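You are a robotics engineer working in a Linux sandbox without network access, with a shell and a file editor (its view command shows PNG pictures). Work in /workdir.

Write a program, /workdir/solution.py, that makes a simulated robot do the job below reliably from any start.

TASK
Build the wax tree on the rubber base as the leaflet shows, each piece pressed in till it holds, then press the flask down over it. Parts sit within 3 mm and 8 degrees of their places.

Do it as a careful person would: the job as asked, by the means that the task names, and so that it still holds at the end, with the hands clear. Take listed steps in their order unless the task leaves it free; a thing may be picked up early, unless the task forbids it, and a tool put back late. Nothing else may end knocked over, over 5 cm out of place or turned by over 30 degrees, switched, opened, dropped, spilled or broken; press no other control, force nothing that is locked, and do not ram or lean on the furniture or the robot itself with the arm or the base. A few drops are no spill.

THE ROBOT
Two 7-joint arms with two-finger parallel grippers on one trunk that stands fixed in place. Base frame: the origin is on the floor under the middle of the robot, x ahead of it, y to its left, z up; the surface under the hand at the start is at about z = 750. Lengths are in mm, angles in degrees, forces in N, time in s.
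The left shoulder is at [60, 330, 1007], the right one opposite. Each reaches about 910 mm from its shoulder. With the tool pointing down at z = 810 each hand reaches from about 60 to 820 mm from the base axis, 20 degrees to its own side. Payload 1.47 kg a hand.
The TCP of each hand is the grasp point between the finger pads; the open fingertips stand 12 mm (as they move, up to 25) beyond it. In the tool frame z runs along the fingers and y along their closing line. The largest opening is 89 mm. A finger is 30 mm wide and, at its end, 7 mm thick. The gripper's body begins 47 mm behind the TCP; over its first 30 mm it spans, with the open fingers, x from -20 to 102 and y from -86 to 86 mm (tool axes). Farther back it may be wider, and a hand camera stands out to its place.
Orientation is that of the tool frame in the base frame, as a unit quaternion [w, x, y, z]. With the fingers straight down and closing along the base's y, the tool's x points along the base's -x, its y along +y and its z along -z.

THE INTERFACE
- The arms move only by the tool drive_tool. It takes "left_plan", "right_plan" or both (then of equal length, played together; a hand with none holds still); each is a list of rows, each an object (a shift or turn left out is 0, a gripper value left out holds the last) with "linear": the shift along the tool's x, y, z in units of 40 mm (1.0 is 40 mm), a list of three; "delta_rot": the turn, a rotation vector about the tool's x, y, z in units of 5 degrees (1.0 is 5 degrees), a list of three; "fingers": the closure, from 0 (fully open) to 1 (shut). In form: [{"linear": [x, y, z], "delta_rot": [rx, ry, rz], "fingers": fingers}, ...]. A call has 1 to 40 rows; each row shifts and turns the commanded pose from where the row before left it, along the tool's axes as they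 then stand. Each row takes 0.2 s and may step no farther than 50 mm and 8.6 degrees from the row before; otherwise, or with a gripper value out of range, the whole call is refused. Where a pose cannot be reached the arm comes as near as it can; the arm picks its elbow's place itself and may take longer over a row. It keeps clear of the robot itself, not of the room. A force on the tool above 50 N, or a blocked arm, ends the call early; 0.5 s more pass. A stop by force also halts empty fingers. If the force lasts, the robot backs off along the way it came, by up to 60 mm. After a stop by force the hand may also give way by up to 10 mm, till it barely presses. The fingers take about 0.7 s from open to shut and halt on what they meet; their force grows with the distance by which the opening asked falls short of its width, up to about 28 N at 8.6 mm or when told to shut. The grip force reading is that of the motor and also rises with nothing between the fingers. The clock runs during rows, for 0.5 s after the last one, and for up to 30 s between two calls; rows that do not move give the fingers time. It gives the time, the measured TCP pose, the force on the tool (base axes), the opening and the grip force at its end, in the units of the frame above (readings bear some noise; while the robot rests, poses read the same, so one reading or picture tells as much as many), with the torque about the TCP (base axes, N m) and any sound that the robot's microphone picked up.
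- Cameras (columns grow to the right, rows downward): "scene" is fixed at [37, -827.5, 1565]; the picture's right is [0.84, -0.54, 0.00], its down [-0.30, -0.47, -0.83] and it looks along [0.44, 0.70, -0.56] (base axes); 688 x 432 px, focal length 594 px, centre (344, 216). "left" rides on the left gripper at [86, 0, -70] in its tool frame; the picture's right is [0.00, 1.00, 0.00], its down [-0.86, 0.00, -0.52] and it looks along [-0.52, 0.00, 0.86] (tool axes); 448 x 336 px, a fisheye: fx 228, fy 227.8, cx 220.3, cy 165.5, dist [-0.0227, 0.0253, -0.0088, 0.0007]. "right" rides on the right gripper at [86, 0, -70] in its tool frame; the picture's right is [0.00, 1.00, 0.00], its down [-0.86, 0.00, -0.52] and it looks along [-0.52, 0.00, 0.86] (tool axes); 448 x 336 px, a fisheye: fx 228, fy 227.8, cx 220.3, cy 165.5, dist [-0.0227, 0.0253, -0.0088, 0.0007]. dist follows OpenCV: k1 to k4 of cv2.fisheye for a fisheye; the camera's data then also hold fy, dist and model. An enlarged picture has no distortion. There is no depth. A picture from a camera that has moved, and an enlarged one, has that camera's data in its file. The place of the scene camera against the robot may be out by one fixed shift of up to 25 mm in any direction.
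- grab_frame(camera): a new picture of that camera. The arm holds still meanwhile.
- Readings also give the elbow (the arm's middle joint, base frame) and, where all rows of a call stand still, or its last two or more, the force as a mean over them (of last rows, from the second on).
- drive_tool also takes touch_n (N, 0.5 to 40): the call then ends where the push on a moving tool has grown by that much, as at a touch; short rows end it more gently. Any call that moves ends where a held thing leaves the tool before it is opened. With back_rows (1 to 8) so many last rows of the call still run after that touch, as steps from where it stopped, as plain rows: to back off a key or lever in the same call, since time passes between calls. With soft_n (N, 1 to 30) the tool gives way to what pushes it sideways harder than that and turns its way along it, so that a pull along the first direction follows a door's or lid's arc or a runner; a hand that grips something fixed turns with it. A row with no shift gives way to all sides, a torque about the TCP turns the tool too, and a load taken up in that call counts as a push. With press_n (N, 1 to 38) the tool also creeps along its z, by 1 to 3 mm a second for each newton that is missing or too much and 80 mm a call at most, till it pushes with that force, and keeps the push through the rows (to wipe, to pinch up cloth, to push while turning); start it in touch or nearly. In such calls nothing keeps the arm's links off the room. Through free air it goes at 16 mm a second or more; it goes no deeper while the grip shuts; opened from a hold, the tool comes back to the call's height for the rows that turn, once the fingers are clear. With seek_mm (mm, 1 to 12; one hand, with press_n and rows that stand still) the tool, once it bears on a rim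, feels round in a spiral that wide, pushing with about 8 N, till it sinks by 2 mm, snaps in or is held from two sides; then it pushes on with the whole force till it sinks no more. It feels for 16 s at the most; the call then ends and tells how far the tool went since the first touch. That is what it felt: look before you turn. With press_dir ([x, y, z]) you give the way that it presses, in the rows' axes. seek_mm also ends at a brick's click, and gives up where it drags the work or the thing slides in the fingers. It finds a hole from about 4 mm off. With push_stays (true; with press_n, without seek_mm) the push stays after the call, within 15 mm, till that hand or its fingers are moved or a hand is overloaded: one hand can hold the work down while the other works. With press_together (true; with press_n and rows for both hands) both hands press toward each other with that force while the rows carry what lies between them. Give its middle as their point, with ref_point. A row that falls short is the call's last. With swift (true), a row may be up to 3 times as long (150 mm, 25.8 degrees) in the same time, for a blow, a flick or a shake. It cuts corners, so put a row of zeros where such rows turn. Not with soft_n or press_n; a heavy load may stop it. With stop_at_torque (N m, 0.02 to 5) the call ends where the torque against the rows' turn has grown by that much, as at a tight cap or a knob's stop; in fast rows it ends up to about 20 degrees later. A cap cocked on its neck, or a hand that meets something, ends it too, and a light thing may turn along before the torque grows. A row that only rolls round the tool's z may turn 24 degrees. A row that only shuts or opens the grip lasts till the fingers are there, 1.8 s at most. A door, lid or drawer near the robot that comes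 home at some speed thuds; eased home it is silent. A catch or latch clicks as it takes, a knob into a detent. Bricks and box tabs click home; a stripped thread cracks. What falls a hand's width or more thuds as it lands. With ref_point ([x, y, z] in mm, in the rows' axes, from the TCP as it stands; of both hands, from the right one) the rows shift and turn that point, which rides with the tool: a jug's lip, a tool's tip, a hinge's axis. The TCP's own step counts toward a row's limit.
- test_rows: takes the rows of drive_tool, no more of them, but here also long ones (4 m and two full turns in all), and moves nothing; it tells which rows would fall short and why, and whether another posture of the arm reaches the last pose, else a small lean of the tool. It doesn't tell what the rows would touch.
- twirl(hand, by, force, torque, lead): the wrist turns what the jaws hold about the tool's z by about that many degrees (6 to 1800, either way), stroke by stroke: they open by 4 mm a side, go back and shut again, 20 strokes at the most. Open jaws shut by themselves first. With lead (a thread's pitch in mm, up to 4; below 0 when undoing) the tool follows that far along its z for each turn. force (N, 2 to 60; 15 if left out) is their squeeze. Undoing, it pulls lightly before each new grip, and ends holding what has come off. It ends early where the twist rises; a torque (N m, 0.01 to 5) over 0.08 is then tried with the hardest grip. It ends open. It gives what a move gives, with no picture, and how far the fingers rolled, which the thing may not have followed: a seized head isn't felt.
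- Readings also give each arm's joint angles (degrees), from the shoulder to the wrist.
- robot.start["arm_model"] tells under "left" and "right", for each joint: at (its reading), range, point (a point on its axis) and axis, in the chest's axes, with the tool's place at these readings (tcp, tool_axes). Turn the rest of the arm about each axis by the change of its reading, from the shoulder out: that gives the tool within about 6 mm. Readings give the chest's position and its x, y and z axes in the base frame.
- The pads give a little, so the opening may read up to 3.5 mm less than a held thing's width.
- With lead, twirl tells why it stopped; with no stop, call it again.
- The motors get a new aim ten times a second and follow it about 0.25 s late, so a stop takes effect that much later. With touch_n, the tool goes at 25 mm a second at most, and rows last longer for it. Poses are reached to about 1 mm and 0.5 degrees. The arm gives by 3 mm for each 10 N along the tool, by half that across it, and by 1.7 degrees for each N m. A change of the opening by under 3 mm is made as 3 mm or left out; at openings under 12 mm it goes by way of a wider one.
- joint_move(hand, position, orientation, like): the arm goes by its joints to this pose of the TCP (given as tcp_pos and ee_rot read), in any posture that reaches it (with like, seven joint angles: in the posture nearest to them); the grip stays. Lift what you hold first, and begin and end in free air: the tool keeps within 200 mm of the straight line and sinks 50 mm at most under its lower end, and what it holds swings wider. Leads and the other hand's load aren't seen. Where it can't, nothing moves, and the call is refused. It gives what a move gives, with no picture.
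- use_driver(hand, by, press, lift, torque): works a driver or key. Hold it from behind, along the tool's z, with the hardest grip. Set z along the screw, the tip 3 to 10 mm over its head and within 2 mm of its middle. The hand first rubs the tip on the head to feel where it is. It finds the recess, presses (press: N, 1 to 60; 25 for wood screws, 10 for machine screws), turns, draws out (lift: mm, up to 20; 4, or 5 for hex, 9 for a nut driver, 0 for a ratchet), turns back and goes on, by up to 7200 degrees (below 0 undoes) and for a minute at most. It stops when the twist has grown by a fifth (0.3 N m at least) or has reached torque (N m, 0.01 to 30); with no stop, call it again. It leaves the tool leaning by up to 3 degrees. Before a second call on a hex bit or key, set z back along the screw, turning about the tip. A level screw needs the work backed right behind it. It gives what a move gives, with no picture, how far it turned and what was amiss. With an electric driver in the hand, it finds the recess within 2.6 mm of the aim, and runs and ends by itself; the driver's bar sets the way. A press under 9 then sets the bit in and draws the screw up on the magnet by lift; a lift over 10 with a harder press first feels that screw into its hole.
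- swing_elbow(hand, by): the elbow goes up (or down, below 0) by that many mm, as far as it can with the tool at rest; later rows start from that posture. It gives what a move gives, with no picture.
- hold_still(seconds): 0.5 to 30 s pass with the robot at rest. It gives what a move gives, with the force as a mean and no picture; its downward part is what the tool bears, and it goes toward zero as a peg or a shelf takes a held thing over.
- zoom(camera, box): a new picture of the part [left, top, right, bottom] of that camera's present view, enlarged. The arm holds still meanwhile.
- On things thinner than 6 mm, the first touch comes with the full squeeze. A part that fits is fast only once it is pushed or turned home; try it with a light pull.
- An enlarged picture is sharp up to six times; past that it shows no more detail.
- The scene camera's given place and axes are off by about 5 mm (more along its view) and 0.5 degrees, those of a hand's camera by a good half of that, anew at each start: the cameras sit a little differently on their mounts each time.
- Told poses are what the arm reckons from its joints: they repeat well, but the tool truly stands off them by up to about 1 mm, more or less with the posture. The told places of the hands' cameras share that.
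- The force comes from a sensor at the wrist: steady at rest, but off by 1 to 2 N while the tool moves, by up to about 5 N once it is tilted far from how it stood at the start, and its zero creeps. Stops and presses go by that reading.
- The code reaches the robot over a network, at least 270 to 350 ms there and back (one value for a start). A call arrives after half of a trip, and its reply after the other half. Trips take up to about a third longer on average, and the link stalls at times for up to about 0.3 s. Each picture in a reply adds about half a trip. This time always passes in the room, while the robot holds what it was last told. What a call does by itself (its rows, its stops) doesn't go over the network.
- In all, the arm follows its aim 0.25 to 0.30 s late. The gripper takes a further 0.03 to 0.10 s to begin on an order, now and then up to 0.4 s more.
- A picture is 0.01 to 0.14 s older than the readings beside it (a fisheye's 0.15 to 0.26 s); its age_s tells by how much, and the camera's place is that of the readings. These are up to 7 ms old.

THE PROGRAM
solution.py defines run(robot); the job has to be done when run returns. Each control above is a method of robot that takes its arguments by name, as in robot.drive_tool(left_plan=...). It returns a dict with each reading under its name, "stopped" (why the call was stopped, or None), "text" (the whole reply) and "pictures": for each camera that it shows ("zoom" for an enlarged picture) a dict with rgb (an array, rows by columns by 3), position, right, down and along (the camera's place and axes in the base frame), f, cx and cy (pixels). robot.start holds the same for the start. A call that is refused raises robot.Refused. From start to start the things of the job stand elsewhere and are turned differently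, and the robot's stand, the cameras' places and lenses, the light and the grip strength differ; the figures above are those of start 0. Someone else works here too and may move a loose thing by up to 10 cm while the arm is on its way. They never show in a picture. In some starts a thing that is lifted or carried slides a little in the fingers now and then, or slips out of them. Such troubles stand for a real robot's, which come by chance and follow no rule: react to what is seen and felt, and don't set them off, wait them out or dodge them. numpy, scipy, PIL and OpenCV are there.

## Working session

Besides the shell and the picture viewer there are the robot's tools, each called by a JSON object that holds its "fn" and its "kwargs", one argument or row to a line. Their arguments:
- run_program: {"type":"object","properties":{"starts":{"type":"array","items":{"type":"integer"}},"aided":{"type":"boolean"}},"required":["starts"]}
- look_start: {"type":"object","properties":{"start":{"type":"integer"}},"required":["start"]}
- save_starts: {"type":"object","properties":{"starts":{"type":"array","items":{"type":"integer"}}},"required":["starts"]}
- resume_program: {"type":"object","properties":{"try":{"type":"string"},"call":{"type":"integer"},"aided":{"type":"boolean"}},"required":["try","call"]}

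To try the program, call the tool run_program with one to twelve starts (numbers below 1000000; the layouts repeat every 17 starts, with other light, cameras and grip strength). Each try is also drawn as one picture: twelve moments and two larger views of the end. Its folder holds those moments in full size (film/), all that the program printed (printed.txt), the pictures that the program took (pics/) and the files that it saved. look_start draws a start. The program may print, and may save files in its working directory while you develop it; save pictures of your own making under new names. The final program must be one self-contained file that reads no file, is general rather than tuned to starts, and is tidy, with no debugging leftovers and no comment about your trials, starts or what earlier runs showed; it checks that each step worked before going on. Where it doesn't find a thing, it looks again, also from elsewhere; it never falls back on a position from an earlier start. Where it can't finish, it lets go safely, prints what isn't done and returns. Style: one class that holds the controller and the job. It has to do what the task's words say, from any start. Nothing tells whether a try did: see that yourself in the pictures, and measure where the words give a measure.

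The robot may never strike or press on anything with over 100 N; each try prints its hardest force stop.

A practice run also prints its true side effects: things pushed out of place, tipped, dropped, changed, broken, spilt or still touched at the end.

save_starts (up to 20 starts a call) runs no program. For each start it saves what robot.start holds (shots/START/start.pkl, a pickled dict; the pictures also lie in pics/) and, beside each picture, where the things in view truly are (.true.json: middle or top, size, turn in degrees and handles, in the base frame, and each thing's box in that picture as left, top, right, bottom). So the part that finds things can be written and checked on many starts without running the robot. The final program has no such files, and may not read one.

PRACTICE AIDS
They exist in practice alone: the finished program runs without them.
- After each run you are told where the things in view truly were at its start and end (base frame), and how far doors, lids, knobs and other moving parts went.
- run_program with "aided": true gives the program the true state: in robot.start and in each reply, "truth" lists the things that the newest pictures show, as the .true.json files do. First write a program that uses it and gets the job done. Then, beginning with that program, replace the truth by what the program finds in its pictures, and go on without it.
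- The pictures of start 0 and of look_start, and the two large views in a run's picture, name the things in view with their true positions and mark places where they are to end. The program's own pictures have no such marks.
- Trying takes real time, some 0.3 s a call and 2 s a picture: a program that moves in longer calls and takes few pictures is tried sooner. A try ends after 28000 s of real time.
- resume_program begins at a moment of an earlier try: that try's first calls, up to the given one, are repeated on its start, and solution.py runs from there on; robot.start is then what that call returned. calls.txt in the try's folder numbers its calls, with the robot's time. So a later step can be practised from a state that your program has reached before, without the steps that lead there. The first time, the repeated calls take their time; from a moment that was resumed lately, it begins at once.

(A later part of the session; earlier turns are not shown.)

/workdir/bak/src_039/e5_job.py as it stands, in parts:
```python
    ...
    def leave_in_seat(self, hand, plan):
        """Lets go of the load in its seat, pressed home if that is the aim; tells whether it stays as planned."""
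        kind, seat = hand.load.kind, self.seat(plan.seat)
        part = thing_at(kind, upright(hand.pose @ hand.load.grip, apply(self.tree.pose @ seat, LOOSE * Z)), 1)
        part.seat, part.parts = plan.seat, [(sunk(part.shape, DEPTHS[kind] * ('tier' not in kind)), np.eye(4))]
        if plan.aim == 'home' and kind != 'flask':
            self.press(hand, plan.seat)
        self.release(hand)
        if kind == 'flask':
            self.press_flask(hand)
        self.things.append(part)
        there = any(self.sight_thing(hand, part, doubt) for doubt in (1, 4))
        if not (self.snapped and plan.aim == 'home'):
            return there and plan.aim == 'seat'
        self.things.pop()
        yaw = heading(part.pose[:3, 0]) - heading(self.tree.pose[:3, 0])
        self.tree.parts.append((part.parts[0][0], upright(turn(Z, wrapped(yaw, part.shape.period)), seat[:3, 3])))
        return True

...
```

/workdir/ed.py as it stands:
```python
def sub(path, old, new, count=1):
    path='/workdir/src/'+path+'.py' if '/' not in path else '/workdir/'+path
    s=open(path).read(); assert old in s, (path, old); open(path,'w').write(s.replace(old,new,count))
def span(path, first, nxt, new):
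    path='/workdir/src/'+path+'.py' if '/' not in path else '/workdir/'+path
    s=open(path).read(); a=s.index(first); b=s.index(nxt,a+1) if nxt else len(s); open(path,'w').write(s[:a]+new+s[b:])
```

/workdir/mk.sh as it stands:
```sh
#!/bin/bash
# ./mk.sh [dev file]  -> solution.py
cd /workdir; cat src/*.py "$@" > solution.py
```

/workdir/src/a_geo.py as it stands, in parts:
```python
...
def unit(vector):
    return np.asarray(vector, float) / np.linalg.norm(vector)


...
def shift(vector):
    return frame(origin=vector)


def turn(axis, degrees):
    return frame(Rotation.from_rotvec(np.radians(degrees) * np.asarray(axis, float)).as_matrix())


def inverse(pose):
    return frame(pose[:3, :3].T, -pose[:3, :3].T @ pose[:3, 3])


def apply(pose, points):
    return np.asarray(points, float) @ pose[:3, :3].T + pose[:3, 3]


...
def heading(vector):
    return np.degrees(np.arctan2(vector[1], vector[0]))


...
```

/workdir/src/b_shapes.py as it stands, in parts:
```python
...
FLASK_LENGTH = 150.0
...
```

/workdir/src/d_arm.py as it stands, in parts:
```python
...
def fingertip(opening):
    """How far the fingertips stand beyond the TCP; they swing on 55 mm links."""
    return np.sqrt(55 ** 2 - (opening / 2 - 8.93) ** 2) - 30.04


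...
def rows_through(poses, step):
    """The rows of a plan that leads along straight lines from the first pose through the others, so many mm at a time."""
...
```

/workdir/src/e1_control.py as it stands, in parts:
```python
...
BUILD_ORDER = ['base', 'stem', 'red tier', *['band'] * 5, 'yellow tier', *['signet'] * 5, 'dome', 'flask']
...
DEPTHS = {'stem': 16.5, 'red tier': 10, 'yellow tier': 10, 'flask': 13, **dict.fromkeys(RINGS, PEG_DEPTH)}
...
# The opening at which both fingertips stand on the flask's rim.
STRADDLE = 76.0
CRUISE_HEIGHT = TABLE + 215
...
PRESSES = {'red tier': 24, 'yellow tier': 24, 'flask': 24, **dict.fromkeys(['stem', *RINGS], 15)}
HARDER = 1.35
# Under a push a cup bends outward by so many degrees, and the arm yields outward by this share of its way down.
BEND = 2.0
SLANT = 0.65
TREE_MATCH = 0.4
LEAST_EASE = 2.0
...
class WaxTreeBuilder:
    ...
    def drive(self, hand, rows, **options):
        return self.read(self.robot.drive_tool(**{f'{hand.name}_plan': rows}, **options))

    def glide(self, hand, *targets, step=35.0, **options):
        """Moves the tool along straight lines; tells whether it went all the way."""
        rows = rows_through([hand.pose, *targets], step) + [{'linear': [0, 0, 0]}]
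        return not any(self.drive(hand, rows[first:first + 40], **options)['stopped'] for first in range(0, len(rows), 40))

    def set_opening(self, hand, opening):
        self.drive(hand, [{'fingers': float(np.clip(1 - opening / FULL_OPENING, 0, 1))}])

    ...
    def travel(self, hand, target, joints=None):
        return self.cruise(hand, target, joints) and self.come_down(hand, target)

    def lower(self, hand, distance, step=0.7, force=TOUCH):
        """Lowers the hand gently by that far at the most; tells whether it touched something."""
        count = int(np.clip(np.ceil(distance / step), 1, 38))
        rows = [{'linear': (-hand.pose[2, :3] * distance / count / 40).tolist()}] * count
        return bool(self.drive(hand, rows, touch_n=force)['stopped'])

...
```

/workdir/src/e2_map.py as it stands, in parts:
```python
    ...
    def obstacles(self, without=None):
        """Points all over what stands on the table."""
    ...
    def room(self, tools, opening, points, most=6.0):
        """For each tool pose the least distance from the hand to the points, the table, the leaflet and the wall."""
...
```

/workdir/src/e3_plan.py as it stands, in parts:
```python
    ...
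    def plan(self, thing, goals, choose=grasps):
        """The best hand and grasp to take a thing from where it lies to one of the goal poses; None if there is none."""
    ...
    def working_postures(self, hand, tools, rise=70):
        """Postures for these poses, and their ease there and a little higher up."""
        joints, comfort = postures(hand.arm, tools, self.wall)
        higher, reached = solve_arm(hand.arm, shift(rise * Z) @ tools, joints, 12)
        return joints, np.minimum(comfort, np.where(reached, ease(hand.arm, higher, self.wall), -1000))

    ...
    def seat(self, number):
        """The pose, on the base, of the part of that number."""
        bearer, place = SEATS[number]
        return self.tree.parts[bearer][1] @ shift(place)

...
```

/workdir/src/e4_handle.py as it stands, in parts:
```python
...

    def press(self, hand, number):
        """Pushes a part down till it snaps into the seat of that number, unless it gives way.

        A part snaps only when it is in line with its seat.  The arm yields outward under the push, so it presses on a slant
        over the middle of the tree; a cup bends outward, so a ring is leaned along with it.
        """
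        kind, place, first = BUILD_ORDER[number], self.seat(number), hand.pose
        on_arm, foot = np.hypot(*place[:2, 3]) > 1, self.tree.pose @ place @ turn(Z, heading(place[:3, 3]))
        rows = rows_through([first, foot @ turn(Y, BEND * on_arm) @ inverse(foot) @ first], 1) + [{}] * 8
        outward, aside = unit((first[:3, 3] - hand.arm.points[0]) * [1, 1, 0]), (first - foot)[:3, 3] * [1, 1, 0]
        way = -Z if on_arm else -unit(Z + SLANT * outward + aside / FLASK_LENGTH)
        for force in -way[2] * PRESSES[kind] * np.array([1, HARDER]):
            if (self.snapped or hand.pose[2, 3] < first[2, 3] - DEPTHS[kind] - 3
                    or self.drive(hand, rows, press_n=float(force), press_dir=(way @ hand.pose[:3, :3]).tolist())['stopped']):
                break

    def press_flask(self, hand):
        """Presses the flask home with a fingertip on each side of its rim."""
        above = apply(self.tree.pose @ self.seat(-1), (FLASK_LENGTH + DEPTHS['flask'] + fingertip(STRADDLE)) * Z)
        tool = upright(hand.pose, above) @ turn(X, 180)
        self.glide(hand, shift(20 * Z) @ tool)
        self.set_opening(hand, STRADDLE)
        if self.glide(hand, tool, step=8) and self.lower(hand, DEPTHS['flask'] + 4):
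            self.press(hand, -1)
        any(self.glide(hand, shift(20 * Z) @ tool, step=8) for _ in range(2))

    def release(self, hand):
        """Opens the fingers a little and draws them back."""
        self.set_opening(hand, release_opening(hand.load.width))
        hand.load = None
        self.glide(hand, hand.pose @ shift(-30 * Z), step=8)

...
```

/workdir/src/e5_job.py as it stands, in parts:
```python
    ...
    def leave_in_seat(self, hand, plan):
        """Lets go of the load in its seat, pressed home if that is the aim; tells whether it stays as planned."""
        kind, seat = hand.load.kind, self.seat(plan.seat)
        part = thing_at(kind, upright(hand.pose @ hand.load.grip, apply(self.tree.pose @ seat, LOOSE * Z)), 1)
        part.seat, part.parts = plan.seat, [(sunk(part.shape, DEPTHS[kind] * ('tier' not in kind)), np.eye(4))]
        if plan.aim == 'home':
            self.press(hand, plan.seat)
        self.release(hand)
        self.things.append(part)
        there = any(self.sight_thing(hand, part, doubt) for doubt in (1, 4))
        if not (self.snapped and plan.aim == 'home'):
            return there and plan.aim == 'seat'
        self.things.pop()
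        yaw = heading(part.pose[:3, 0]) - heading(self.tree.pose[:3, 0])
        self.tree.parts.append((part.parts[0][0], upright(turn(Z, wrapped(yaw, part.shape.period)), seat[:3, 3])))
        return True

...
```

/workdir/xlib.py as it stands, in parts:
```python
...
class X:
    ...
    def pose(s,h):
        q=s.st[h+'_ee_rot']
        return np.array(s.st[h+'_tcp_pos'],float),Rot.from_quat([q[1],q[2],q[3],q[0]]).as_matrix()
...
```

```bash
cd /workdir; cat src/e2_map.py src/e3_plan.py
```

```text
    def calibrate(self, hand):
        """Balances the camera's colours on the table, and finds its place on the hand from the fingertips."""
        view = self.look(hand, apply(hand.pose @ CAMERA, 300 * Z), 600)
        spots = at_height(view, pixel_grid(view), TABLE)
        red, blue = np.median(view.hue[(np.abs(spots[..., 0] - 580) < 90) & view.free], axis=0)
        hand.balance = hand.balance / 3 / np.array([red, 1 - red - blue, blue])
        self.set_opening(hand, 20)
        view = self.look(hand, apply(hand.pose, 12 * Z), 70)
        view.screens, view.doubt, told = [], 3.0, view.pose
        fit([body([(finger_shape(hand.opening), np.eye(4))], view.tool, 0)], [view], (4, 3, 2, 1.2, 0.7, 0.5))
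        hand.mount = hand.mount @ inverse(told) @ view.pose
        hand.calibrated = True

    def leaflet_screens(self):
        return [] if self.leaflet is None else [(self.leaflet @ turn(Y, LEAFLET_LEAN), *LEAFLET_BOX)]

    def fixed_screens(self):
        """The leaflet and the tree: what shows there is no loose part."""
        standing = [(shape, self.tree.pose @ pose) for shape, pose in self.tree.parts[1:]] if self.tree else []
        standing += [(thing.shape, thing.pose) for thing in self.things if thing.seat]
        return self.leaflet_screens() + [(pose, shape.points.min(axis=0) - 4, shape.points.max(axis=0) + 4) for shape, pose in standing]

    def sightings(self, view, flask):
        """The loose things that a view shows."""
        screen_off(view, self.fixed_screens())
        wanted = self.wanted()
        colours = {SHAPES[kind].colour for kind in wanted if kind in RESTING}
        seen = [recognise(view, colour, patch) for colour in sorted(colours) for patch in patches(view, colour)]
        seen += [find_flask(view)] if flask else []
        seen += [find_base(view)] if 'base' in wanted else []
        return [thing for thing in seen if thing.kind in wanted and thing.score > LEAST_SCORE[thing.shape.colour]]

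    def wanted(self):
        """The kinds of the parts that are still loose."""
        return BUILD_ORDER[len(self.tree.parts) if self.tree else 0:]

    def sweep(self, offset):
        """Pictures of the whole table."""
        views = []
        for hand in self.hands[::-1]:
            self.park(self.other(hand))
            for x, y, elevation in SURVEY[hand.name]:
                eye = np.minimum(np.add((x, y, SURVEY_HEIGHT), offset), [np.inf, self.wall - 120, np.inf])
                self.travel(hand, gaze_pose(eye, 0, elevation))
                if not hand.calibrated:
                    self.calibrate(hand)
                self.set_opening(hand, FULL_OPENING)
                views.append(self.look(hand, apply(hand.pose @ CAMERA, 300 * Z), 600))
        return views

    def survey(self):
        """Makes the map anew, and looks again from elsewhere while a part is missing from it."""
        views, seen, seated = [], [], [thing for thing in self.things if thing.seat]
        for offset in SURVEY_OFFSETS:
            latest = self.sweep(offset)
            views += latest
            self.leaflet = find_leaflet(views)
            if self.leaflet is not None:
                self.front = apply(self.leaflet, [(0, -LEAFLET_WIDTH / 2, 0), (0, LEAFLET_WIDTH / 2, 0)])[:, 0].min() - 50
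            seen += [thing for view in latest for thing in self.sightings(view, flask=True)]
            self.wall = find_wall(views)
            wood, shown = np.sum([wood_in(view) for view in views], axis=0)
            self.wood = wood / np.maximum(shown, 1)
            self.things = list(seated)
            for thing in sorted(seen, key=lambda thing: -thing.score):
                alike = [other for other in self.things if other.shape.colour == thing.shape.colour]
                if (sum(other.kind == thing.kind for other in alike) < self.wanted().count(thing.kind)
                        and all(np.linalg.norm((middle(other) - middle(thing))[:2]) > 22 for other in alike)):
                    self.things.append(thing)
            if len(self.things) == len(self.wanted()):
                return

    def refresh(self, view, flask):
        """Renews the part of the map that a view shows."""
        def shown(thing, margin):
            pixels = project(view, apply(thing.pose, thing.shape.skin[::10]))[0]
            return in_picture(view, pixels, margin).all() and sample(np.float32(view.free), pixels).mean() > 0.7

        def outdated(thing):
            if thing.kind == 'flask' or thing.seat:
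                return flask and not thing.seat
            return shown(thing, 25) or any(other.shape.colour == thing.shape.colour
                                           and np.linalg.norm(middle(other) - middle(thing)) < 20 for other in seen)

        seen = [thing for thing in self.sightings(view, flask) if shown(thing, 0)]
        self.things = seen + [thing for thing in self.things if not outdated(thing)]
        wood, cells = wood_in(view)
        self.wood[cells] = wood[cells]
        for thing in seen:
            self.settle(thing, view)

    def on_board(self, thing):
        cell = np.clip(np.round((middle(thing) - MAP[0, 0])[:2] / MAP_CELL), 0, np.array(MAP.shape[:2]) - 1)
        return board_cells(self.wood)[tuple(np.int32(cell))]

    def settle(self, thing, view):
        """Slides a thing along the line of sight, if that is steep, till it rests on the table or a board, where it nearly does."""
        rests = TABLE + (5 if thing.kind == 'band' and thing.pose[2, 2] > 0.7 else BOARD_HEIGHT) * self.on_board(thing)
        if 'tier' in thing.kind:
            rests = TABLE + BOARD_HEIGHT * (lowest(thing) > TABLE + BOARD_HEIGHT / 2)
            if abs(rests - lowest(thing)) > 5 or 5 < angle_between(thing.pose[:3, 2], Z) < 45:
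                return
        ray = middle(thing) - view.pose[:3, 3]
        ray = ray if angle_between(ray, -Z) < 65 else Z
        thing.pose = shift(ray * (rests - lowest(thing)) / ray[2]) @ thing.pose

    def best_lookout(self, hand, tools, merit):
        """Of these poses for looking, the best that is in reach and clear of everything, with its joint angles."""
        other = self.other(hand)
        joints, comfort = postures(hand.arm, tools, self.wall)
        (own, radii), (others, _) = arm_balls(hand.arm, joints), arm_balls(other.arm, other.joints[None])
        apart = (np.linalg.norm(own[:, :, None] - others, axis=3) - radii[:, None] - radii).min(axis=(1, 2))
        merit = merit + np.minimum(comfort, 15) + 0.1 * np.minimum(apart, 70) - 0.02 * np.abs(joints - hand.joints).max(axis=1)
        merit[(comfort < 0) | (apart < 20) | (self.room(tools, FULL_OPENING, self.obstacles(), 30) < 25)] = -np.inf
        return (tools[merit.argmax()], joints[merit.argmax()]) if np.isfinite(merit.max()) else None

    def go_and_look(self, hand, tools, merit):
        lookout = self.best_lookout(hand, tools, merit)
        if not (lookout and self.travel(hand, *lookout)):
            return False
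        if not hand.load and hand.opening < FULL_OPENING - 5:
            self.set_opening(hand, FULL_OPENING)
        return True

    def overlook(self, hand, spot, aside=0):
        """Takes the hand's camera to a place over a spot, at least so far aside; tells whether it could."""
        eyes = [(np.array([*spot[:2], LOOK_HEIGHT]) - apply(turn(Z, azimuth), away * X), azimuth)
                for away in (0, 60, 130, 200) if away >= aside for azimuth in range(0, 360, 30)]
        tools = np.array([gaze_pose(eye, azimuth, 90 - angle_between(spot - eye, -Z)) for eye, azimuth in eyes])
        merit = self.random.uniform(0, 8 * self.snags_at(spot), len(eyes)) - 0.05 * np.linalg.norm([eye - spot for eye, _ in eyes], axis=1)
        return self.go_and_look(hand, tools, merit)

    def watch(self, hand, tool):
        """Takes the other hand's camera to where it will see the lower end of this hand's load, with the tool there."""
        spot, things = apply(tool @ hand.load.grip, 4 * Z), cKDTree(self.obstacles())
        own_sight, tools, merit = unit(spot - (tool @ CAMERA)[:3, 3]), [], []
        for azimuth, elevation in itertools.product(range(0, 360, 15), (22, 32, 42)):
            way = (turn(Z, azimuth) @ turn(Y, elevation))[:3, 0]
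            ray = spot - np.arange(4, 200, 3)[:, None] * way
            gap = min(things.query(ray)[0].min(), clearance(tool[None], hand.opening, ray)[0], 6)
            across = np.linalg.norm(np.cross(way, own_sight))
            if gap < 2.5 or across < 0.5:
                continue
            for distance, (aside, steeper) in itertools.product((240, 310, 390), ((0, 0), (0, 15), (-28, 8), (28, 8))):
                tools.append(gaze_pose(spot - distance * way, azimuth + aside + 180, 180 - elevation - steeper))
                merit.append(2 * gap + 10 * across + 15 * abs(way @ tool[:3, 1]) - 0.04 * distance - 0.2 * elevation - 0.1 * abs(aside))
        if tools and self.go_and_look(self.other(hand), np.array(tools), np.array(merit)):
            self.other(hand).station = 'watching'

    def obstacles(self, without=None):
        """Points all over what stands on the table."""
        clouds = [apply(thing.pose, thing.shape.skin) for thing in self.things if thing is not without]
        boards = board_cells(self.wood)
        rims = boards & ~(cv2.erode(np.uint8(boards), np.ones((3, 3))) > 0)
        clouds += [MAP[boards]] + [MAP[rims] - depth * Z for depth in (4, 8, 12)]
        if self.tree:
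            clouds += [apply(self.tree.pose @ pose, shape.skin) for shape, pose in self.tree.parts]
        return np.vstack(clouds)

    def room(self, tools, opening, points, most=6.0):
        """For each tool pose the least distance from the hand to the points, the table, the leaflet and the wall."""
        corners = hand_corners(tools, opening, first=3)
        least = np.minimum(corners[..., 2] - TABLE - 3, self.wall - 15 - corners[..., 1]).min(axis=1)
        if self.leaflet is not None:
            face = apply(inverse(self.leaflet @ turn(Y, LEAFLET_LEAN)), hand_corners(tools, opening))
            least = np.minimum(least, np.max([-10 - face[..., 0], np.abs(face[..., 1]) - LEAFLET_WIDTH / 2 - 60], axis=0).min(axis=1))
        near = np.linalg.norm(points - tools[:, :3, 3].mean(axis=0), axis=1) < 330 + np.ptp(tools[:, :3, 3], axis=0).max()
        free = least > 0
        least[free] = np.minimum(least[free], clearance(tools[free], opening, points[near], most))
        return least

    # ------------------------------------------------------------ planning

    def plan(self, thing, goals, choose=grasps):
        """The best hand and grasp to take a thing from where it lies to one of the goal poses; None if there is none."""
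        ways = choose(thing)
        if not (ways and len(goals)):
            return None
        tools = np.array([way.tool for way in ways])
        others, own = self.obstacles(without=thing), apply(thing.pose, thing.shape.skin)
        room = self.swept_room([tools @ shift(-back * Z) for back in (0, 15, 35)], ways[0].opening, np.vstack([others, own]))
        usable = np.flatnonzero((room > LEAST_ROOM) & (clearance(tools, ways[0].width + 2, own) > 0))
        options, snags = [], self.snags_at(middle(thing))
        for hand in self.hands if len(usable) else []:
            taking, comfort = self.working_postures(hand, tools[usable])
            merit = np.array([ways[index].merit for index in usable]) + room_merit(room[usable])
            merit += self.random.uniform(0, min(1.5 * snags, 4), len(merit))
            option = self.placing(hand, thing.kind, inverse(thing.pose) @ tools[usable], ways[0].width, goals, others, merit, comfort)
            if option:
                options.append(Record(**vars(option), grasp=ways[usable[option.index]], choose=choose,
                                      taking=taking[option.index], room=room[usable[option.index]]))
        return max(options, key=lambda option: option.merit + 1.5 * option.hand.side + self.random.uniform(0, 4 * snags), default=None)

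    def snags_at(self, spot):
        """How often something has failed at a spot; the more often, the more the next plan is left to chance."""
        return sum(np.linalg.norm(spot - other) < 25 for other in self.snags)

    def placing(self, hand, kind, holds, width, goals, points, merit=(0,), comfort=(90,)):
        """The best of the ways to bring a part, with the tool at one of these holds on it, to one of the goals."""
        hold, goal = (index.ravel() for index in np.indices((len(holds), len(goals))))
        places = goals[goal] @ holds[hold]
        fitting = (places[:, 2, 2] < 0.05) & (places[:, 2, 0] > -0.55) & (np.take(comfort, hold) >= LEAST_EASE)
        hold, goal, places = hold[fitting], goal[fitting], places[fitting]
        if not len(places):
            return None
        room = self.swept_room([places, shift(12 * Z) @ places, places @ shift(-15 * Z)], release_opening(width), points)
        merit = np.take(merit, hold) + room_merit(room)
        ranked = np.flatnonzero(room > LEAST_ROOM)
        ranked = ranked[np.argsort(-merit[ranked], kind='stable')]
        for batch in (ranked[first:first + 120] for first in range(0, len(ranked), 120)):
            joints, easy = self.working_postures(hand, places[batch], 170 if kind == 'flask' else 70)
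            easy = np.minimum(easy, np.take(comfort, hold[batch]))
            total = np.where(easy >= LEAST_EASE, merit[batch] + 0.3 * np.minimum(easy, 15), -np.inf)
            if np.isfinite(total.max()):
                best = batch[total.argmax()]
                return Record(hand=hand, index=hold[best], goal=goals[goal[best]], putting=joints[total.argmax()],
                              merit=total.max(), there=room[best], comfort=easy[total.argmax()])
        return None

    def swept_room(self, stages, opening, points):
        """The least room that each tool pose has over the stages of its way."""
        least = np.full(len(stages[0]), np.inf)
        for tools in stages:
            free = least > 0
            if free.any():
                least[free] = np.minimum(least[free], self.room(tools[free], opening, points))
        return least

    def working_postures(self, hand, tools, rise=70):
        """Postures for these poses, and their ease there and a little higher up."""
        joints, comfort = postures(hand.arm, tools, self.wall)
        higher, reached = solve_arm(hand.arm, shift(rise * Z) @ tools, joints, 12)
        return joints, np.minimum(comfort, np.where(reached, ease(hand.arm, higher, self.wall), -1000))

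    def ease_of_taking(self, tools, opening, points):
        """For each tool pose how easily one of the hands gets there."""
        comfort = np.max([self.working_postures(hand, tools)[1] for hand in self.hands], axis=0)
        return np.minimum(comfort, 10 * self.room(tools, opening, points))

    def ease_from_above(self, spot, yaws):
        """For each yaw how easily a hand comes down on a spot with its fingers closing along that yaw."""
        pitches = np.array([0, 15, 30] * 2)
        tools = np.array([shift(spot) @ turn(Z, yaw + side) @ turn(Y, pitch) @ turn(Y, 180)
                          for yaw in yaws for side, pitch in zip([90] * 3 + [-90] * 3, pitches)])
        comfort = np.max([self.working_postures(hand, tools)[1] + 2 * hand.side for hand in self.hands], axis=0)
        comfort = np.minimum(comfort, self.room(tools, 20, np.zeros((1, 3)), 30))
        return (np.minimum(comfort, 15).reshape(len(yaws), -1) - 0.1 * pitches).max(axis=1)

    def best_heading(self):
        """The heading of the tree that is nearest to the leaflet's and has all its cups within easy reach."""
        yaws = np.arange(-90, 90, 10)
        comfort = np.min([self.ease_from_above(apply(self.tree.pose, cup + 135 * Z), yaws) for cup in CUPS], axis=0)
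        return yaws[np.argmax(comfort - 0.03 * np.abs(yaws))]

    def seat(self, number):
        """The pose, on the base, of the part of that number."""
        bearer, place = SEATS[number]
        return self.tree.parts[bearer][1] @ shift(place)

    def seats(self, number, period):
        """The poses of a part in the seat of that number, turned by each multiple of the period."""
        return np.array([self.tree.pose @ self.seat(number) @ turn(Z, yaw) for yaw in range(0, 360, period)])

    def rests(self, kind, number, least_room):
        """The poses in which a part may be left loosely in a seat, to be taken again from above with that much room."""
        goals = shift((8 if kind == 'stem' else 2.2) * Z) @ self.seats(number, 15)
        if kind not in RINGS:
            return goals
        ways = top_grasps(thing_at(kind, shift(LOOSE * Z), 0), *FACES[kind], (90,), (0,), (0, -4, 4, -8, 8))
        tools, points = (self.seats(number, 15)[:, None] @ np.array([way.tool for way in ways])).reshape(-1, 4, 4), self.obstacles()
        taking, leaving = (self.room(tools, opening, points).reshape(len(goals), -1)
                           for opening in (ways[0].opening, release_opening(ways[0].width)))
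        home = np.where(goals[:, :3, 0] @ goals[0, :3, 0] > 0, 0, len(goals) // 2)
        comfort = self.ease_from_above(goals[0, :3, 3] + 45 * Z, [heading(goal[:3, 0]) for goal in goals])
        return goals[(comfort >= min(comfort.max() - 2, 8)) & np.any((taking > least_room) & (leaving[home] > min(least_room, 1)), axis=1)]

    def routes(self, thing):
        """The moves that bring a thing on, the best first: their aim, seat, grasps and goal poses."""
        kind, number = thing.kind, len(self.tree.parts)
        if stands(thing):
            homes = self.seats(number, max(thing.shape.period, 15))
            if thing.seat == number:
                yield 'home', number, grasps, homes[[np.argmax(homes[:, :3, 0] @ thing.pose[:3, 0])]]
            yield 'home', number, grasps, homes
        if thing.seat:
            return
        if self.snags_at(middle(thing)) % 3 == 2 and not stands(thing):
            yield 'table', None, rough_grasps, self.free_places(thing)
        spares = [later for later in range(len(SEATS) - 1, number, -1) if SEATS[later][0] == SEATS[number][0] and kind in RINGS]
        seats = [number] * (kind != 'flask') + [later for later in spares if BUILD_ORDER[later] in RINGS]
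        for least_room, seat in itertools.product((1.6, LEAST_ROOM) if kind in RINGS else (0,), seats):
            for choose in [grasps] + [rough_grasps] * bool(stands(thing)):
                yield 'seat', seat, choose, self.rests(kind, seat, least_room)
        if not (kind in RINGS and stands(thing)):
            for choose in (grasps, rough_grasps, end_grasps):
                yield 'table', None, choose, self.free_places(thing)

    def route(self, thing):
        """The plan for a thing's next move; None if it has none.  A fallen ring may first have to be laid flat or moved."""
        fallen = thing.kind in RINGS and not (thing.seat or stands(thing) and self.on_board(thing))
        snags, sweep = self.snags_at(middle(thing)), None
        if fallen and on_edge(thing):
            sweep = self.plan_topple(thing) if snags % 2 == stands(thing) else None
        elif fallen and snags % 3 == 2:
            sweep = self.plan_drag(thing)
        if sweep:
            return sweep
        for aim, seat, choose, goals in self.routes(thing):
            plan = self.plan(thing, goals, choose)
            if plan:
                return Record(**vars(plan), aim=aim, seat=seat, goals=goals)
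        if fallen:
            return self.plan_topple(thing) if on_edge(thing) else self.plan_drag(thing)
        return None

    def plan_sweep(self, tools, way, sinking, points):
        """The best hand and pose to take the shut fingers along a way, after sinking by so much; None if there is none."""
        room = self.swept_room([shift(part * way + rise * Z) @ tools for part in np.linspace(0, 1, 5) for rise in (0, 30)], 0, points)
        options = []
        for hand in self.hands:
            joints, comfort = self.working_postures(hand, tools)
            comfort = np.minimum(comfort, self.working_postures(hand, shift(way) @ tools)[1])
            options += [Record(aim='drag', hand=hand, tool=tools[index], way=way, sinking=sinking, taking=joints[index],
                               merit=room_merit(room[index]) + 0.3 * min(comfort[index], 15))
                        for index in np.flatnonzero((room > -1) & (comfort >= LEAST_EASE))]
        return max(options, key=lambda option: option.merit, default=None)

    def plan_topple(self, ring):
        """A sweep that lays flat a ring that stands on its edge; None if there is none."""
        plans = [self.plan_sweep(shift(-way / 2) @ pushers(ring), way, 0, self.obstacles(without=ring))
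                 for way in (side * 40 * unit(ring.pose[:3, 0] * [1, 1, 0]) for side in (1, -1))]
        return max(filter(None, plans), key=lambda plan: plan.merit, default=None)

    def plan_drag(self, ring):
        """A sweep that drags a lying ring to where there is more room; None if there is none."""
        points = self.obstacles(without=ring)
        ways = np.array([apply(turn(Z, yaw), length * X) for yaw in range(0, 360, 15) for length in (40, 70, 100, 140, 180)])
        paths = apply(ring.pose, RING_CENTRE * Z) + ways[:, None] * np.linspace(0, 1, 25)[:, None]
        gaps = self.gaps(paths, points)
        clear = (gaps.min(axis=1) > min(gaps[0, 0] - 1, 20)) & (paths[:, -1, 0] > min(self.near_edge(), paths[0, 0, 0]))
        ways, ends = ways[clear], paths[clear, -1]
        merit = [np.mean(self.ease_of_taking(shift(end + 20 * Z) @ DOWNWARD, 28, points) > LEAST_EASE)
                 - np.linalg.norm(end[:2] - WORK_SPOT) / 500 - np.linalg.norm(way) / 1000 for way, end in zip(ways, ends)]
        return next(filter(None, (self.plan_sweep(hooks(ring), way, 10, points) for way in ways[np.argsort(merit)[::-1]])), None)

    def near_edge(self):
        """The least x at which the table is sure to bear a thing."""
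        return max(MAP[board_cells(self.wood)][:, 0].min(initial=520) + 30, 380)

    def gaps(self, spots, points):
        """How far spots on the table are from the points and from the leaflet's foot."""
        if self.leaflet is not None:
            points = np.vstack([points, apply(self.leaflet, np.linspace(-Y, Y, 200) * LEAFLET_WIDTH / 2)])
        return cKDTree(points[:, :2]).query(spots[..., :2])[0]

    def free_places(self, thing):
        """Poses of a thing as it lies, or of the flask on end, on clear spots of the table where it is easy to take."""
        points = self.obstacles(without=thing)
        spots = np.array([(x, y, TABLE) for x in np.arange(self.near_edge(), min(660, self.front), 20) for y in range(-200, 330, 20)])
        merit = np.minimum(self.gaps(spots, points), 85) - 0.05 * np.linalg.norm(spots[:, :2] - WORK_SPOT, axis=1)
        merit[np.linalg.norm((spots - middle(thing))[:, :2], axis=1) < 30] -= 25
        poses = FLASK_ENDS if thing.kind == 'flask' else [shift([*-middle(thing)[:2], -lowest(thing)]) @ thing.pose]
        goals = []
        for _ in range(3):
            spot = spots[merit.argmax()]
            merit[np.linalg.norm(spots - spot, axis=1) < 70] = -np.inf
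            goals += [shift(spot) @ turn(Z, yaw) @ pose for yaw in range(0, 360, 30) for pose in poses]
        goals = np.array(goals)
        if thing.kind == 'flask' or stands(thing):
            return goals
        grasp = max(grasps(thing), key=lambda grasp: grasp.merit - 5 * grasp.tool[2, 0])
        comfort = self.ease_of_taking(goals @ inverse(thing.pose) @ grasp.tool, grasp.opening, points)
        return goals[comfort >= min(comfort.max(), 10)]
```

```bash
cd /workdir; cat > /tmp/e.py <<'EOF'
from ed import *
span('e4_handle', '    def press(self, hand, number):', '    def release(self, hand):', '''    def press(self, hand, number):
        """Pushes a part down till it snaps into the seat of that number, unless it gives way.

        A part snaps only when it is in line with its seat; a cup bends outward under the push, so a ring is leaned along with it.
        """
        kind, place, first = BUILD_ORDER[number], self.seat(number), hand.pose
        on_arm, foot = np.hypot(*place[:2, 3]) > 1, self.tree.pose @ place @ turn(Z, heading(place[:3, 3]))
        rows = rows_through([first, foot @ turn(Y, BEND * on_arm) @ inverse(foot) @ first], 1) + [{}] * 8
        for force in PRESSES[kind] * np.array([1, HARDER]):
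            if (self.snapped or hand.pose[2, 3] < first[2, 3] - DEPTHS[kind] - 3
                    or self.drive(hand, rows, press_n=float(force), press_dir=(-hand.pose[2, :3]).tolist())['stopped']):
                break

    def press_flask(self, hand):
        """Presses the flask home with a fingertip on each side of its rim.

        The arm yields outward under the push, so the fingertips stand side by side as seen from its shoulder.
        """
        above = apply(self.tree.pose @ self.seat(-1), (FLASK_LENGTH + DEPTHS['flask'] + fingertip(STRADDLE)) * Z)
        tools = np.array([shift(above) @ turn(Z, yaw) @ turn(X, 180) for yaw in range(0, 360, 10)])
        joints, comfort = self.working_postures(hand, tools)
        askew = np.abs(tools[:, :3, 1] @ unit((above - hand.arm.points[0]) * [1, 1, 0]))
        best = np.argmax(np.minimum(comfort, self.room(tools, STRADDLE, self.obstacles())) - 5 * askew)
        if not self.travel(hand, shift(20 * Z) @ tools[best], joints[best]):
            return
        self.set_opening(hand, STRADDLE)
        if self.glide(hand, tools[best], step=8) and self.lower(hand, DEPTHS['flask'] + 4):
            self.press(hand, -1)
        any(self.glide(hand, shift(20 * Z) @ tools[best], step=8) for _ in range(2))

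''')
sub('e5_job', '''        if plan.aim == 'home':
            self.press(hand, plan.seat)
        self.release(hand)
''', '''        if plan.aim == 'home' and kind != 'flask':
            self.press(hand, plan.seat)
        self.release(hand)
        if kind == 'flask':
            self.press_flask(hand)
''')
sub('e1_control', '''# Under a push a cup bends outward by so many degrees, and the arm yields outward by this share of its way down.
BEND = 2.0
SLANT = 0.65
''', '''# Under a push a cup bends outward by so many degrees.
BEND = 2.0
''')
sub('e1_control', 'STRADDLE = 76.0', 'STRADDLE = 75.0')
EOF
PYTHONPATH=.:$PYTHONPATH python3 /tmp/e.py; grep -n "flask': 24" src/e1_control.py; cat dev/flask.py; diff bak/src_036/e4_handle.py src/e4_handle.py; ./mk.sh dev/harness.py dev/flask.py
```

```text
31:PRESSES = {'red tier': 24, 'yellow tier': 24, 'flask': 24, **dict.fromkeys(['stem', *RINGS], 15)}

BUILD_ORDER[1], BUILD_ORDER[-1] = BUILD_ORDER[-1], BUILD_ORDER[1]; SEATS[1] = SEATS[-1]
PRESSES['stem'] = 24
MOST_SNAGS = 3
def experiment(b):
    b.add_part(); say('flask', b.add_part())
    for h in b.hands: b.park(h)
105c105
<         thing.doubt = doubt * np.array([1, 1, 2, 3, 3, 3])
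---
>         thing.doubt = doubt * np.array([1.5, 1.5, 0.4, 0.1, 0.1, 1.5] if thing.kind == 'flask' else [1, 1, 2, 3, 3, 3])
185c185
<         """Whether the load's lower end is well down in the seat of that number."""
---
>         """Whether the load's lower end is in the seat of that number; the more off its middle it seems, the deeper it has to be."""
187,192c187,188
<         return np.hypot(*offset[:2]) < 3 and -3 < offset[2] < DEPTHS[hand.load.kind] - 3
< 
<     def push(self, hand, force, tools):
<         """Pushes straight down with that force while the tool goes through the poses; tells whether the push ran its course."""
<         rows = rows_through(tools, 1) + [{}] * 8
<         return not self.drive(hand, rows, press_n=force, press_dir=(-hand.pose[2, :3]).tolist())['stopped']
---
>         aside = max(np.hypot(*offset[:2]), 1.5)
>         return aside < 3 and -3 < offset[2] < DEPTHS[hand.load.kind] - aside
195c191,194
<         """Pushes a part till it snaps into the seat of that number, unless it gives way; tells whether it is home."""
---
>         """Pushes a part down till it snaps into the seat of that number, unless it gives way.
> 
>         A part snaps only when it is in line with its seat; a cup bends outward under the push, so a ring is leaned along with it.
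>         """
197,201c196,198
<         foot = self.tree.pose @ place @ turn(Z, heading(place[:3, 3] + 1e-3 * X))
<         bend = turn(Y, BEND * np.hypot(*place[:2, 3]) / CUP_CIRCLE)
<         rocks = [turn(axis, side * ROCKING) for axis, side in ((Y, 1), (X, 1), (Y, -1), (X, -1)) if hand.load]
<         tools = [first] + [foot @ bend @ lean @ inverse(foot) @ first for lean in (np.eye(4), *rocks, np.eye(4))]
<         for index, share in enumerate([1] * (len(tools) - 2) + [HARDER]):
---
>         on_arm, foot = np.hypot(*place[:2, 3]) > 1, self.tree.pose @ place @ turn(Z, heading(place[:3, 3]))
>         rows = rows_through([first, foot @ turn(Y, BEND * on_arm) @ inverse(foot) @ first], 1) + [{}] * 8
>         for force in PRESSES[kind] * np.array([1, HARDER]):
203c200
<                     or not self.push(hand, share * PRESSES[kind], tools[index:index + 2])):
---
>                     or self.drive(hand, rows, press_n=float(force), press_dir=(-hand.pose[2, :3]).tolist())['stopped']):
205d201
<         return self.snapped
208c204,207
<         """Presses the flask home with a fingertip on each side of its rim; tells whether it is home."""
---
>         """Presses the flask home with a fingertip on each side of its rim.
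> 
>         The arm yields outward under the push, so the fingertips stand side by side as seen from its shoulder.
>         """
210,211c209,214
<         tool = upright(hand.pose, above) @ turn(X, 180)
<         self.glide(hand, shift(20 * Z) @ tool)
---
>         tools = np.array([shift(above) @ turn(Z, yaw) @ turn(X, 180) for yaw in range(0, 360, 10)])
>         joints, comfort = self.working_postures(hand, tools)
>         askew = np.abs(tools[:, :3, 1] @ unit((above - hand.arm.points[0]) * [1, 1, 0]))
>         best = np.argmax(np.minimum(comfort, self.room(tools, STRADDLE, self.obstacles())) - 5 * askew)
>         if not self.travel(hand, shift(20 * Z) @ tools[best], joints[best]):
>             return
213,215c216,218
<         home = self.glide(hand, tool, step=8) and self.lower(hand, DEPTHS['flask'] + 4) and self.press(hand, -1)
<         any(self.glide(hand, shift(20 * Z) @ tool, step=8) for _ in range(2))
<         return home
---
>         if self.glide(hand, tools[best], step=8) and self.lower(hand, DEPTHS['flask'] + 4):
>             self.press(hand, -1)
>         any(self.glide(hand, shift(20 * Z) @ tools[best], step=8) for _ in range(2))
```

{"fn": "run_program", "kwargs": {
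  "starts": [8,41,10,13],
  "aided": true
}}

```text
start 8: the program ran to its end; ended at 292 s after 134 calls; force stops 0; side effects: none; picture: runs/041_start8/film.png
truly, at the start (base frame, mm): rubber sprue base middle [671.0, 95.0, 762.0], turned 27.0 degrees; wax stem middle [434.0, 183.0, 756.0], turned 104.0 degrees; red wax tier middle [515.0, 348.0, 785.0], turned -79.0 degrees; wax band middle [485.0, -26.0, 772.0], turned -90.0 degrees; wax band middle [525.0, -74.0, 772.0], turned -90.0 degrees; wax band middle [565.0, -26.0, 772.0], turned -90.0 degrees; wax band middle [605.0, -74.0, 772.0], turned -90.0 degrees; wax band middle [645.0, -26.0, 772.0], turned -90.0 degrees; yellow wax tier middle [620.0, 289.0, 787.0], turned 9.0 degrees; wax signet middle [782.0, -214.0, 753.0], turned -142.0 degrees; wax signet middle [465.0, 60.0, 753.0], turned -43.0 degrees; wax signet middle [769.0, -105.0, 753.0], turned -101.0 degrees; wax signet middle [567.0, 161.0, 753.0], turned 167.0 degrees; wax signet middle [647.0, -303.0, 753.0], turned 13.0 degrees; wax dome middle [479.0, 121.0, 754.0], turned 154.0 degrees; perforated flask middle [534.0, -254.0, 794.0], turned -97.0 degrees
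truly, at the end (base frame, mm): rubber sprue base middle [671.0, 95.0, 762.0], turned 27.0 degrees; wax stem middle [434.0, 183.0, 756.0], turned 104.0 degrees; red wax tier middle [515.0, 348.0, 785.0], turned -79.0 degrees; wax band middle [485.0, -26.0, 772.0], turned -90.0 degrees; wax band middle [525.0, -74.0, 772.0], turned -90.0 degrees; wax band middle [565.0, -26.0, 772.0], turned -90.0 degrees; wax band middle [605.0, -74.0, 772.0], turned -90.0 degrees; wax band middle [645.0, -26.0, 772.0], turned -90.0 degrees; yellow wax tier middle [620.0, 289.0, 787.0], turned 9.0 degrees; wax signet middle [782.0, -214.0, 753.0], turned -142.0 degrees; wax signet middle [465.0, 60.0, 753.0], turned -43.0 degrees; wax signet middle [769.0, -105.0, 753.0], turned -101.0 degrees; wax signet middle [567.0, 161.0, 753.0], turned 167.0 degrees; wax signet middle [647.0, -303.0, 753.0], turned 13.0 degrees; wax dome middle [479.0, 121.0, 754.0], turned 154.0 degrees; perforated flask middle [671.0, 95.0, 833.0], turned 73.0 degrees

start 41: the program ran to its end; ended at 279 s after 133 calls; force stops 0; side effects: none; picture: runs/041_start41/film.png
truly, at the start (base frame, mm): rubber sprue base middle [598.0, 198.0, 762.0], turned -80.0 degrees; wax stem middle [384.0, 485.0, 756.0], turned -33.0 degrees; red wax tier middle [632.0, 434.0, 792.0], turned 84.0 degrees; wax band middle [400.0, 66.0, 772.0], turned -93.0 degrees; wax band middle [438.0, 16.0, 772.0], turned -93.0 degrees; wax band middle [480.0, 62.0, 772.0], turned -93.0 degrees; wax band middle [518.0, 12.0, 772.0], turned -93.0 degrees; wax band middle [560.0, 58.0, 772.0], turned -93.0 degrees; yellow wax tier middle [413.0, 203.0, 773.0], turned -119.0 degrees; wax signet middle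 [633.0, -41.0, 753.0], turned 70.0 degrees; wax signet middle [510.0, -72.0, 753.0], turned 6.0 degrees; wax signet middle [552.0, -68.0, 753.0], turned -131.0 degrees; wax signet middle [332.0, 14.0, 753.0], turned 174.0 degrees; wax signet middle [518.0, 301.0, 753.0], turned -110.0 degrees; wax dome middle [588.0, -132.0, 754.0], turned 99.0 degrees; perforated flask middle [393.0, -102.0, 794.0], turned -69.0 degrees
truly, at the end (base frame, mm): rubber sprue base middle [598.0, 198.0, 762.0], turned -80.0 degrees; wax stem middle [384.0, 485.0, 756.0], turned -33.0 degrees; red wax tier middle [632.0, 434.0, 792.0], turned 84.0 degrees; wax band middle [400.0, 66.0, 772.0], turned -93.0 degrees; wax band middle [438.0, 16.0, 772.0], turned -93.0 degrees; wax band middle [480.0, 62.0, 772.0], turned -93.0 degrees; wax band middle [518.0, 12.0, 772.0], turned -93.0 degrees; wax band middle [560.0, 58.0, 772.0], turned -93.0 degrees; yellow wax tier middle [413.0, 203.0, 773.0], turned -119.0 degrees; wax signet middle [633.0, -41.0, 753.0], turned 70.0 degrees; wax signet middle [510.0, -72.0, 753.0], turned 6.0 degrees; wax signet middle [552.0, -68.0, 753.0], turned -131.0 degrees; wax signet middle [332.0, 14.0, 753.0], turned 174.0 degrees; wax signet middle [518.0, 301.0, 753.0], turned -110.0 degrees; wax dome middle [588.0, -132.0, 754.0], turned 99.0 degrees; perforated flask middle [598.0, 198.0, 833.0], turned -179.0 degrees

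start 10: the program ran to its end; ended at 296 s after 132 calls; force stops 0; side effects: none; picture: runs/041_start10/film.png
truly, at the start (base frame, mm): rubber sprue base middle [717.0, 85.0, 762.0], turned -90.0 degrees; wax stem middle [679.0, 208.0, 756.0], turned 143.0 degrees; red wax tier middle [537.0, 385.0, 784.0], turned -81.0 degrees; wax band middle [584.0, -31.0, 772.0], turned -83.0 degrees; wax band middle [630.0, -74.0, 772.0], turned -83.0 degrees; wax band middle [664.0, -22.0, 772.0], turned -83.0 degrees; wax band middle [709.0, -65.0, 772.0], turned -83.0 degrees; wax band middle [743.0, -12.0, 772.0], turned -83.0 degrees; yellow wax tier middle [746.0, 351.0, 782.0], turned -121.0 degrees; wax signet middle [767.0, 198.0, 753.0], turned 47.0 degrees; wax signet middle [742.0, -129.0, 753.0], turned 97.0 degrees; wax signet middle [805.0, -293.0, 753.0], turned 98.0 degrees; wax signet middle [596.0, 188.0, 753.0], turned -139.0 degrees; wax signet middle [510.0, -161.0, 753.0], turned 73.0 degrees; wax dome middle [831.0, 75.0, 754.0], turned 177.0 degrees; perforated flask middle [637.0, -248.0, 794.0], turned -125.0 degrees
truly, at the end (base frame, mm): rubber sprue base middle [717.0, 84.0, 762.0], turned -90.0 degrees; wax stem middle [679.0, 208.0, 756.0], turned 143.0 degrees; red wax tier middle [537.0, 385.0, 784.0], turned -81.0 degrees; wax band middle [584.0, -31.0, 772.0], turned -83.0 degrees; wax band middle [630.0, -74.0, 772.0], turned -83.0 degrees; wax band middle [664.0, -22.0, 772.0], turned -83.0 degrees; wax band middle [709.0, -65.0, 772.0], turned -83.0 degrees; wax band middle [743.0, -12.0, 772.0], turned -83.0 degrees; yellow wax tier middle [746.0, 351.0, 782.0], turned -121.0 degrees; wax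 signet middle [767.0, 198.0, 753.0], turned 47.0 degrees; wax signet middle [742.0, -129.0, 753.0], turned 97.0 degrees; wax signet middle [805.0, -293.0, 753.0], turned 98.0 degrees; wax signet middle [596.0, 188.0, 753.0], turned -139.0 degrees; wax signet middle [510.0, -161.0, 753.0], turned 73.0 degrees; wax dome middle [831.0, 75.0, 754.0], turned 177.0 degrees; perforated flask middle [717.0, 84.0, 833.0], turned 24.0 degrees

start 13: the program ran to its end; ended at 275 s after 124 calls; force stops 0; side effects: none; picture: runs/041_start13/film.png
truly, at the start (base frame, mm): rubber sprue base middle [655.0, 221.0, 762.0], turned 94.0 degrees; wax stem middle [684.0, 131.0, 756.0], turned 131.0 degrees; red wax tier middle [624.0, 387.0, 792.0], turned -10.0 degrees; wax band middle [535.0, 74.0, 772.0], turned -90.0 degrees; wax band middle [575.0, 26.0, 772.0], turned -90.0 degrees; wax band middle [615.0, 74.0, 772.0], turned -90.0 degrees; wax band middle [655.0, 26.0, 772.0], turned -90.0 degrees; wax band middle [695.0, 74.0, 772.0], turned -90.0 degrees; yellow wax tier middle [739.0, 353.0, 780.0], turned 55.0 degrees; wax signet middle [556.0, 175.0, 753.0], turned 124.0 degrees; wax signet middle [702.0, -142.0, 753.0], turned 1.0 degrees; wax signet middle [702.0, -47.0, 753.0], turned 170.0 degrees; wax signet middle [748.0, 201.0, 753.0], turned 84.0 degrees; wax signet middle [469.0, 117.0, 753.0], turned 120.0 degrees; wax dome middle [501.0, 233.0, 754.0], turned 6.0 degrees; perforated flask middle [545.0, -95.0, 794.0], turned 33.0 degrees
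truly, at the end (base frame, mm): rubber sprue base middle [656.0, 221.0, 762.0], turned 94.0 degrees; wax stem middle [684.0, 131.0, 756.0], turned 131.0 degrees; red wax tier middle [624.0, 387.0, 792.0], turned -10.0 degrees; wax band middle [535.0, 74.0, 772.0], turned -90.0 degrees; wax band middle [575.0, 26.0, 772.0], turned -90.0 degrees; wax band middle [615.0, 74.0, 772.0], turned -90.0 degrees; wax band middle [655.0, 26.0, 772.0], turned -90.0 degrees; wax band middle [695.0, 74.0, 772.0], turned -90.0 degrees; yellow wax tier middle [739.0, 353.0, 780.0], turned 55.0 degrees; wax signet middle [556.0, 175.0, 753.0], turned 124.0 degrees; wax signet middle [702.0, -142.0, 753.0], turned 1.0 degrees; wax signet middle [702.0, -47.0, 753.0], turned 170.0 degrees; wax signet middle [748.0, 201.0, 753.0], turned 84.0 degrees; wax signet middle [469.0, 117.0, 753.0], turned 120.0 degrees; wax dome middle [501.0, 233.0, 754.0], turned 6.0 degrees; perforated flask middle [656.0, 221.0, 833.0], turned 177.0 degrees
```

```bash
cd /workdir; for r in 041_start8 041_start41 041_start10 041_start13; do echo == $r; grep -B3 -A1 " 24.0$\| 32.4" runs/$r/log2.txt | head -12; grep -c '!!' runs/$r/log.txt; done; cp -r src bak/src_041; ./mk.sh dev/harness.py
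```

```text
== 041_start8
122 drive_tool l [670.9, 96.4, 957.4] o74.8 F[-0.2, -0.3, 0.5] M[0.05, -0.02, 0.01] 
123 drive_tool l [670.3, 96.5, 938.3] o74.8 F[0.0, -0.2, 0.1] M[0.03, 0.0, -0.01] 
124 drive_tool l [670.7, 96.5, 926.2] o75.1 F[-0.1, 0.1, 0.9] M[-0.01, 0.01, 0.0] 
125 drive_tool l [672.3, 96.2, 925.4] o72.8 F[-5.6, 2.6, 23.9] M[0.15, 0.33, -0.03] 24.0
126 drive_tool l [669.6, 96.2, 938.5] o75.7 F[0.1, -0.1, 0.0] M[0.01, 0.01, -0.02] 
0
== 041_start41
121 drive_tool l [597.6, 196.8, 957.1] o74.9 F[-0.5, 0.1, 0.0] M[-0.01, -0.07, 0.0] 
122 drive_tool l [597.5, 197.3, 938.3] o74.9 F[-0.5, 0.0, 0.2] M[-0.01, -0.07, 0.0] 
123 drive_tool l [597.7, 196.9, 926.5] o75.2 F[-0.3, 0.2, 1.1] M[-0.01, 0.01, 0.0] 
124 drive_tool l [599.5, 196.4, 923.5] o77.4 F[-6.4, 1.6, 22.6] M[0.0, 0.2, 0.01] 24.0
125 drive_tool l [595.5, 198.3, 941.5] o74.9 F[-0.1, 0.4, -0.3] M[-0.05, 0.0, 0.0] 
0
== 041_start10
113 drive_tool l [703.7, 89.9, 974.6] o74.9 F[-0.6, 0.2, 0.4] M[-0.01, -0.08, 0.01] 
114 drive_tool l [715.5, 84.9, 937.9] o74.9 F[-0.6, 0.2, 0.4] M[-0.02, -0.09, 0.01] 
115 drive_tool l [716.0, 84.9, 925.6] o75.1 F[-0.3, 0.2, 0.8] M[-0.05, -0.03, 0.02] 
116 drive_tool l [716.3, 83.5, 919.7] o83.3 F[-1.4, 1.0, 18.5] M[-0.03, 0.05, -0.12] 24.0
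117 drive_tool l [716.2, 83.2, 924.6] o75.6 F[-0.9, -0.2, 2.3] M[0.0, -0.07, 0.02] 
3
== 041_start13
111 drive_tool l [654.6, 220.3, 957.9] o74.8 F[-0.1, 0.3, 0.2] M[-0.04, -0.03, -0.01] 
112 drive_tool l [654.7, 221.7, 937.3] o74.8 F[0.1, 0.4, 0.4] M[-0.04, 0.01, -0.01] 
113 drive_tool l [654.7, 221.6, 926.3] o75.1 F[-0.2, 0.0, 0.8] M[0.0, -0.01, -0.01] 
114 drive_tool l [656.9, 220.9, 922.7] o78.0 F[-5.0, 1.3, 21.4] M[0.03, 0.15, -0.01] 24.0
115 drive_tool l [652.6, 221.8, 934.4] o75.1 F[-0.7, -0.2, -0.2] M[0.03, -0.1, -0.02] 
1
```

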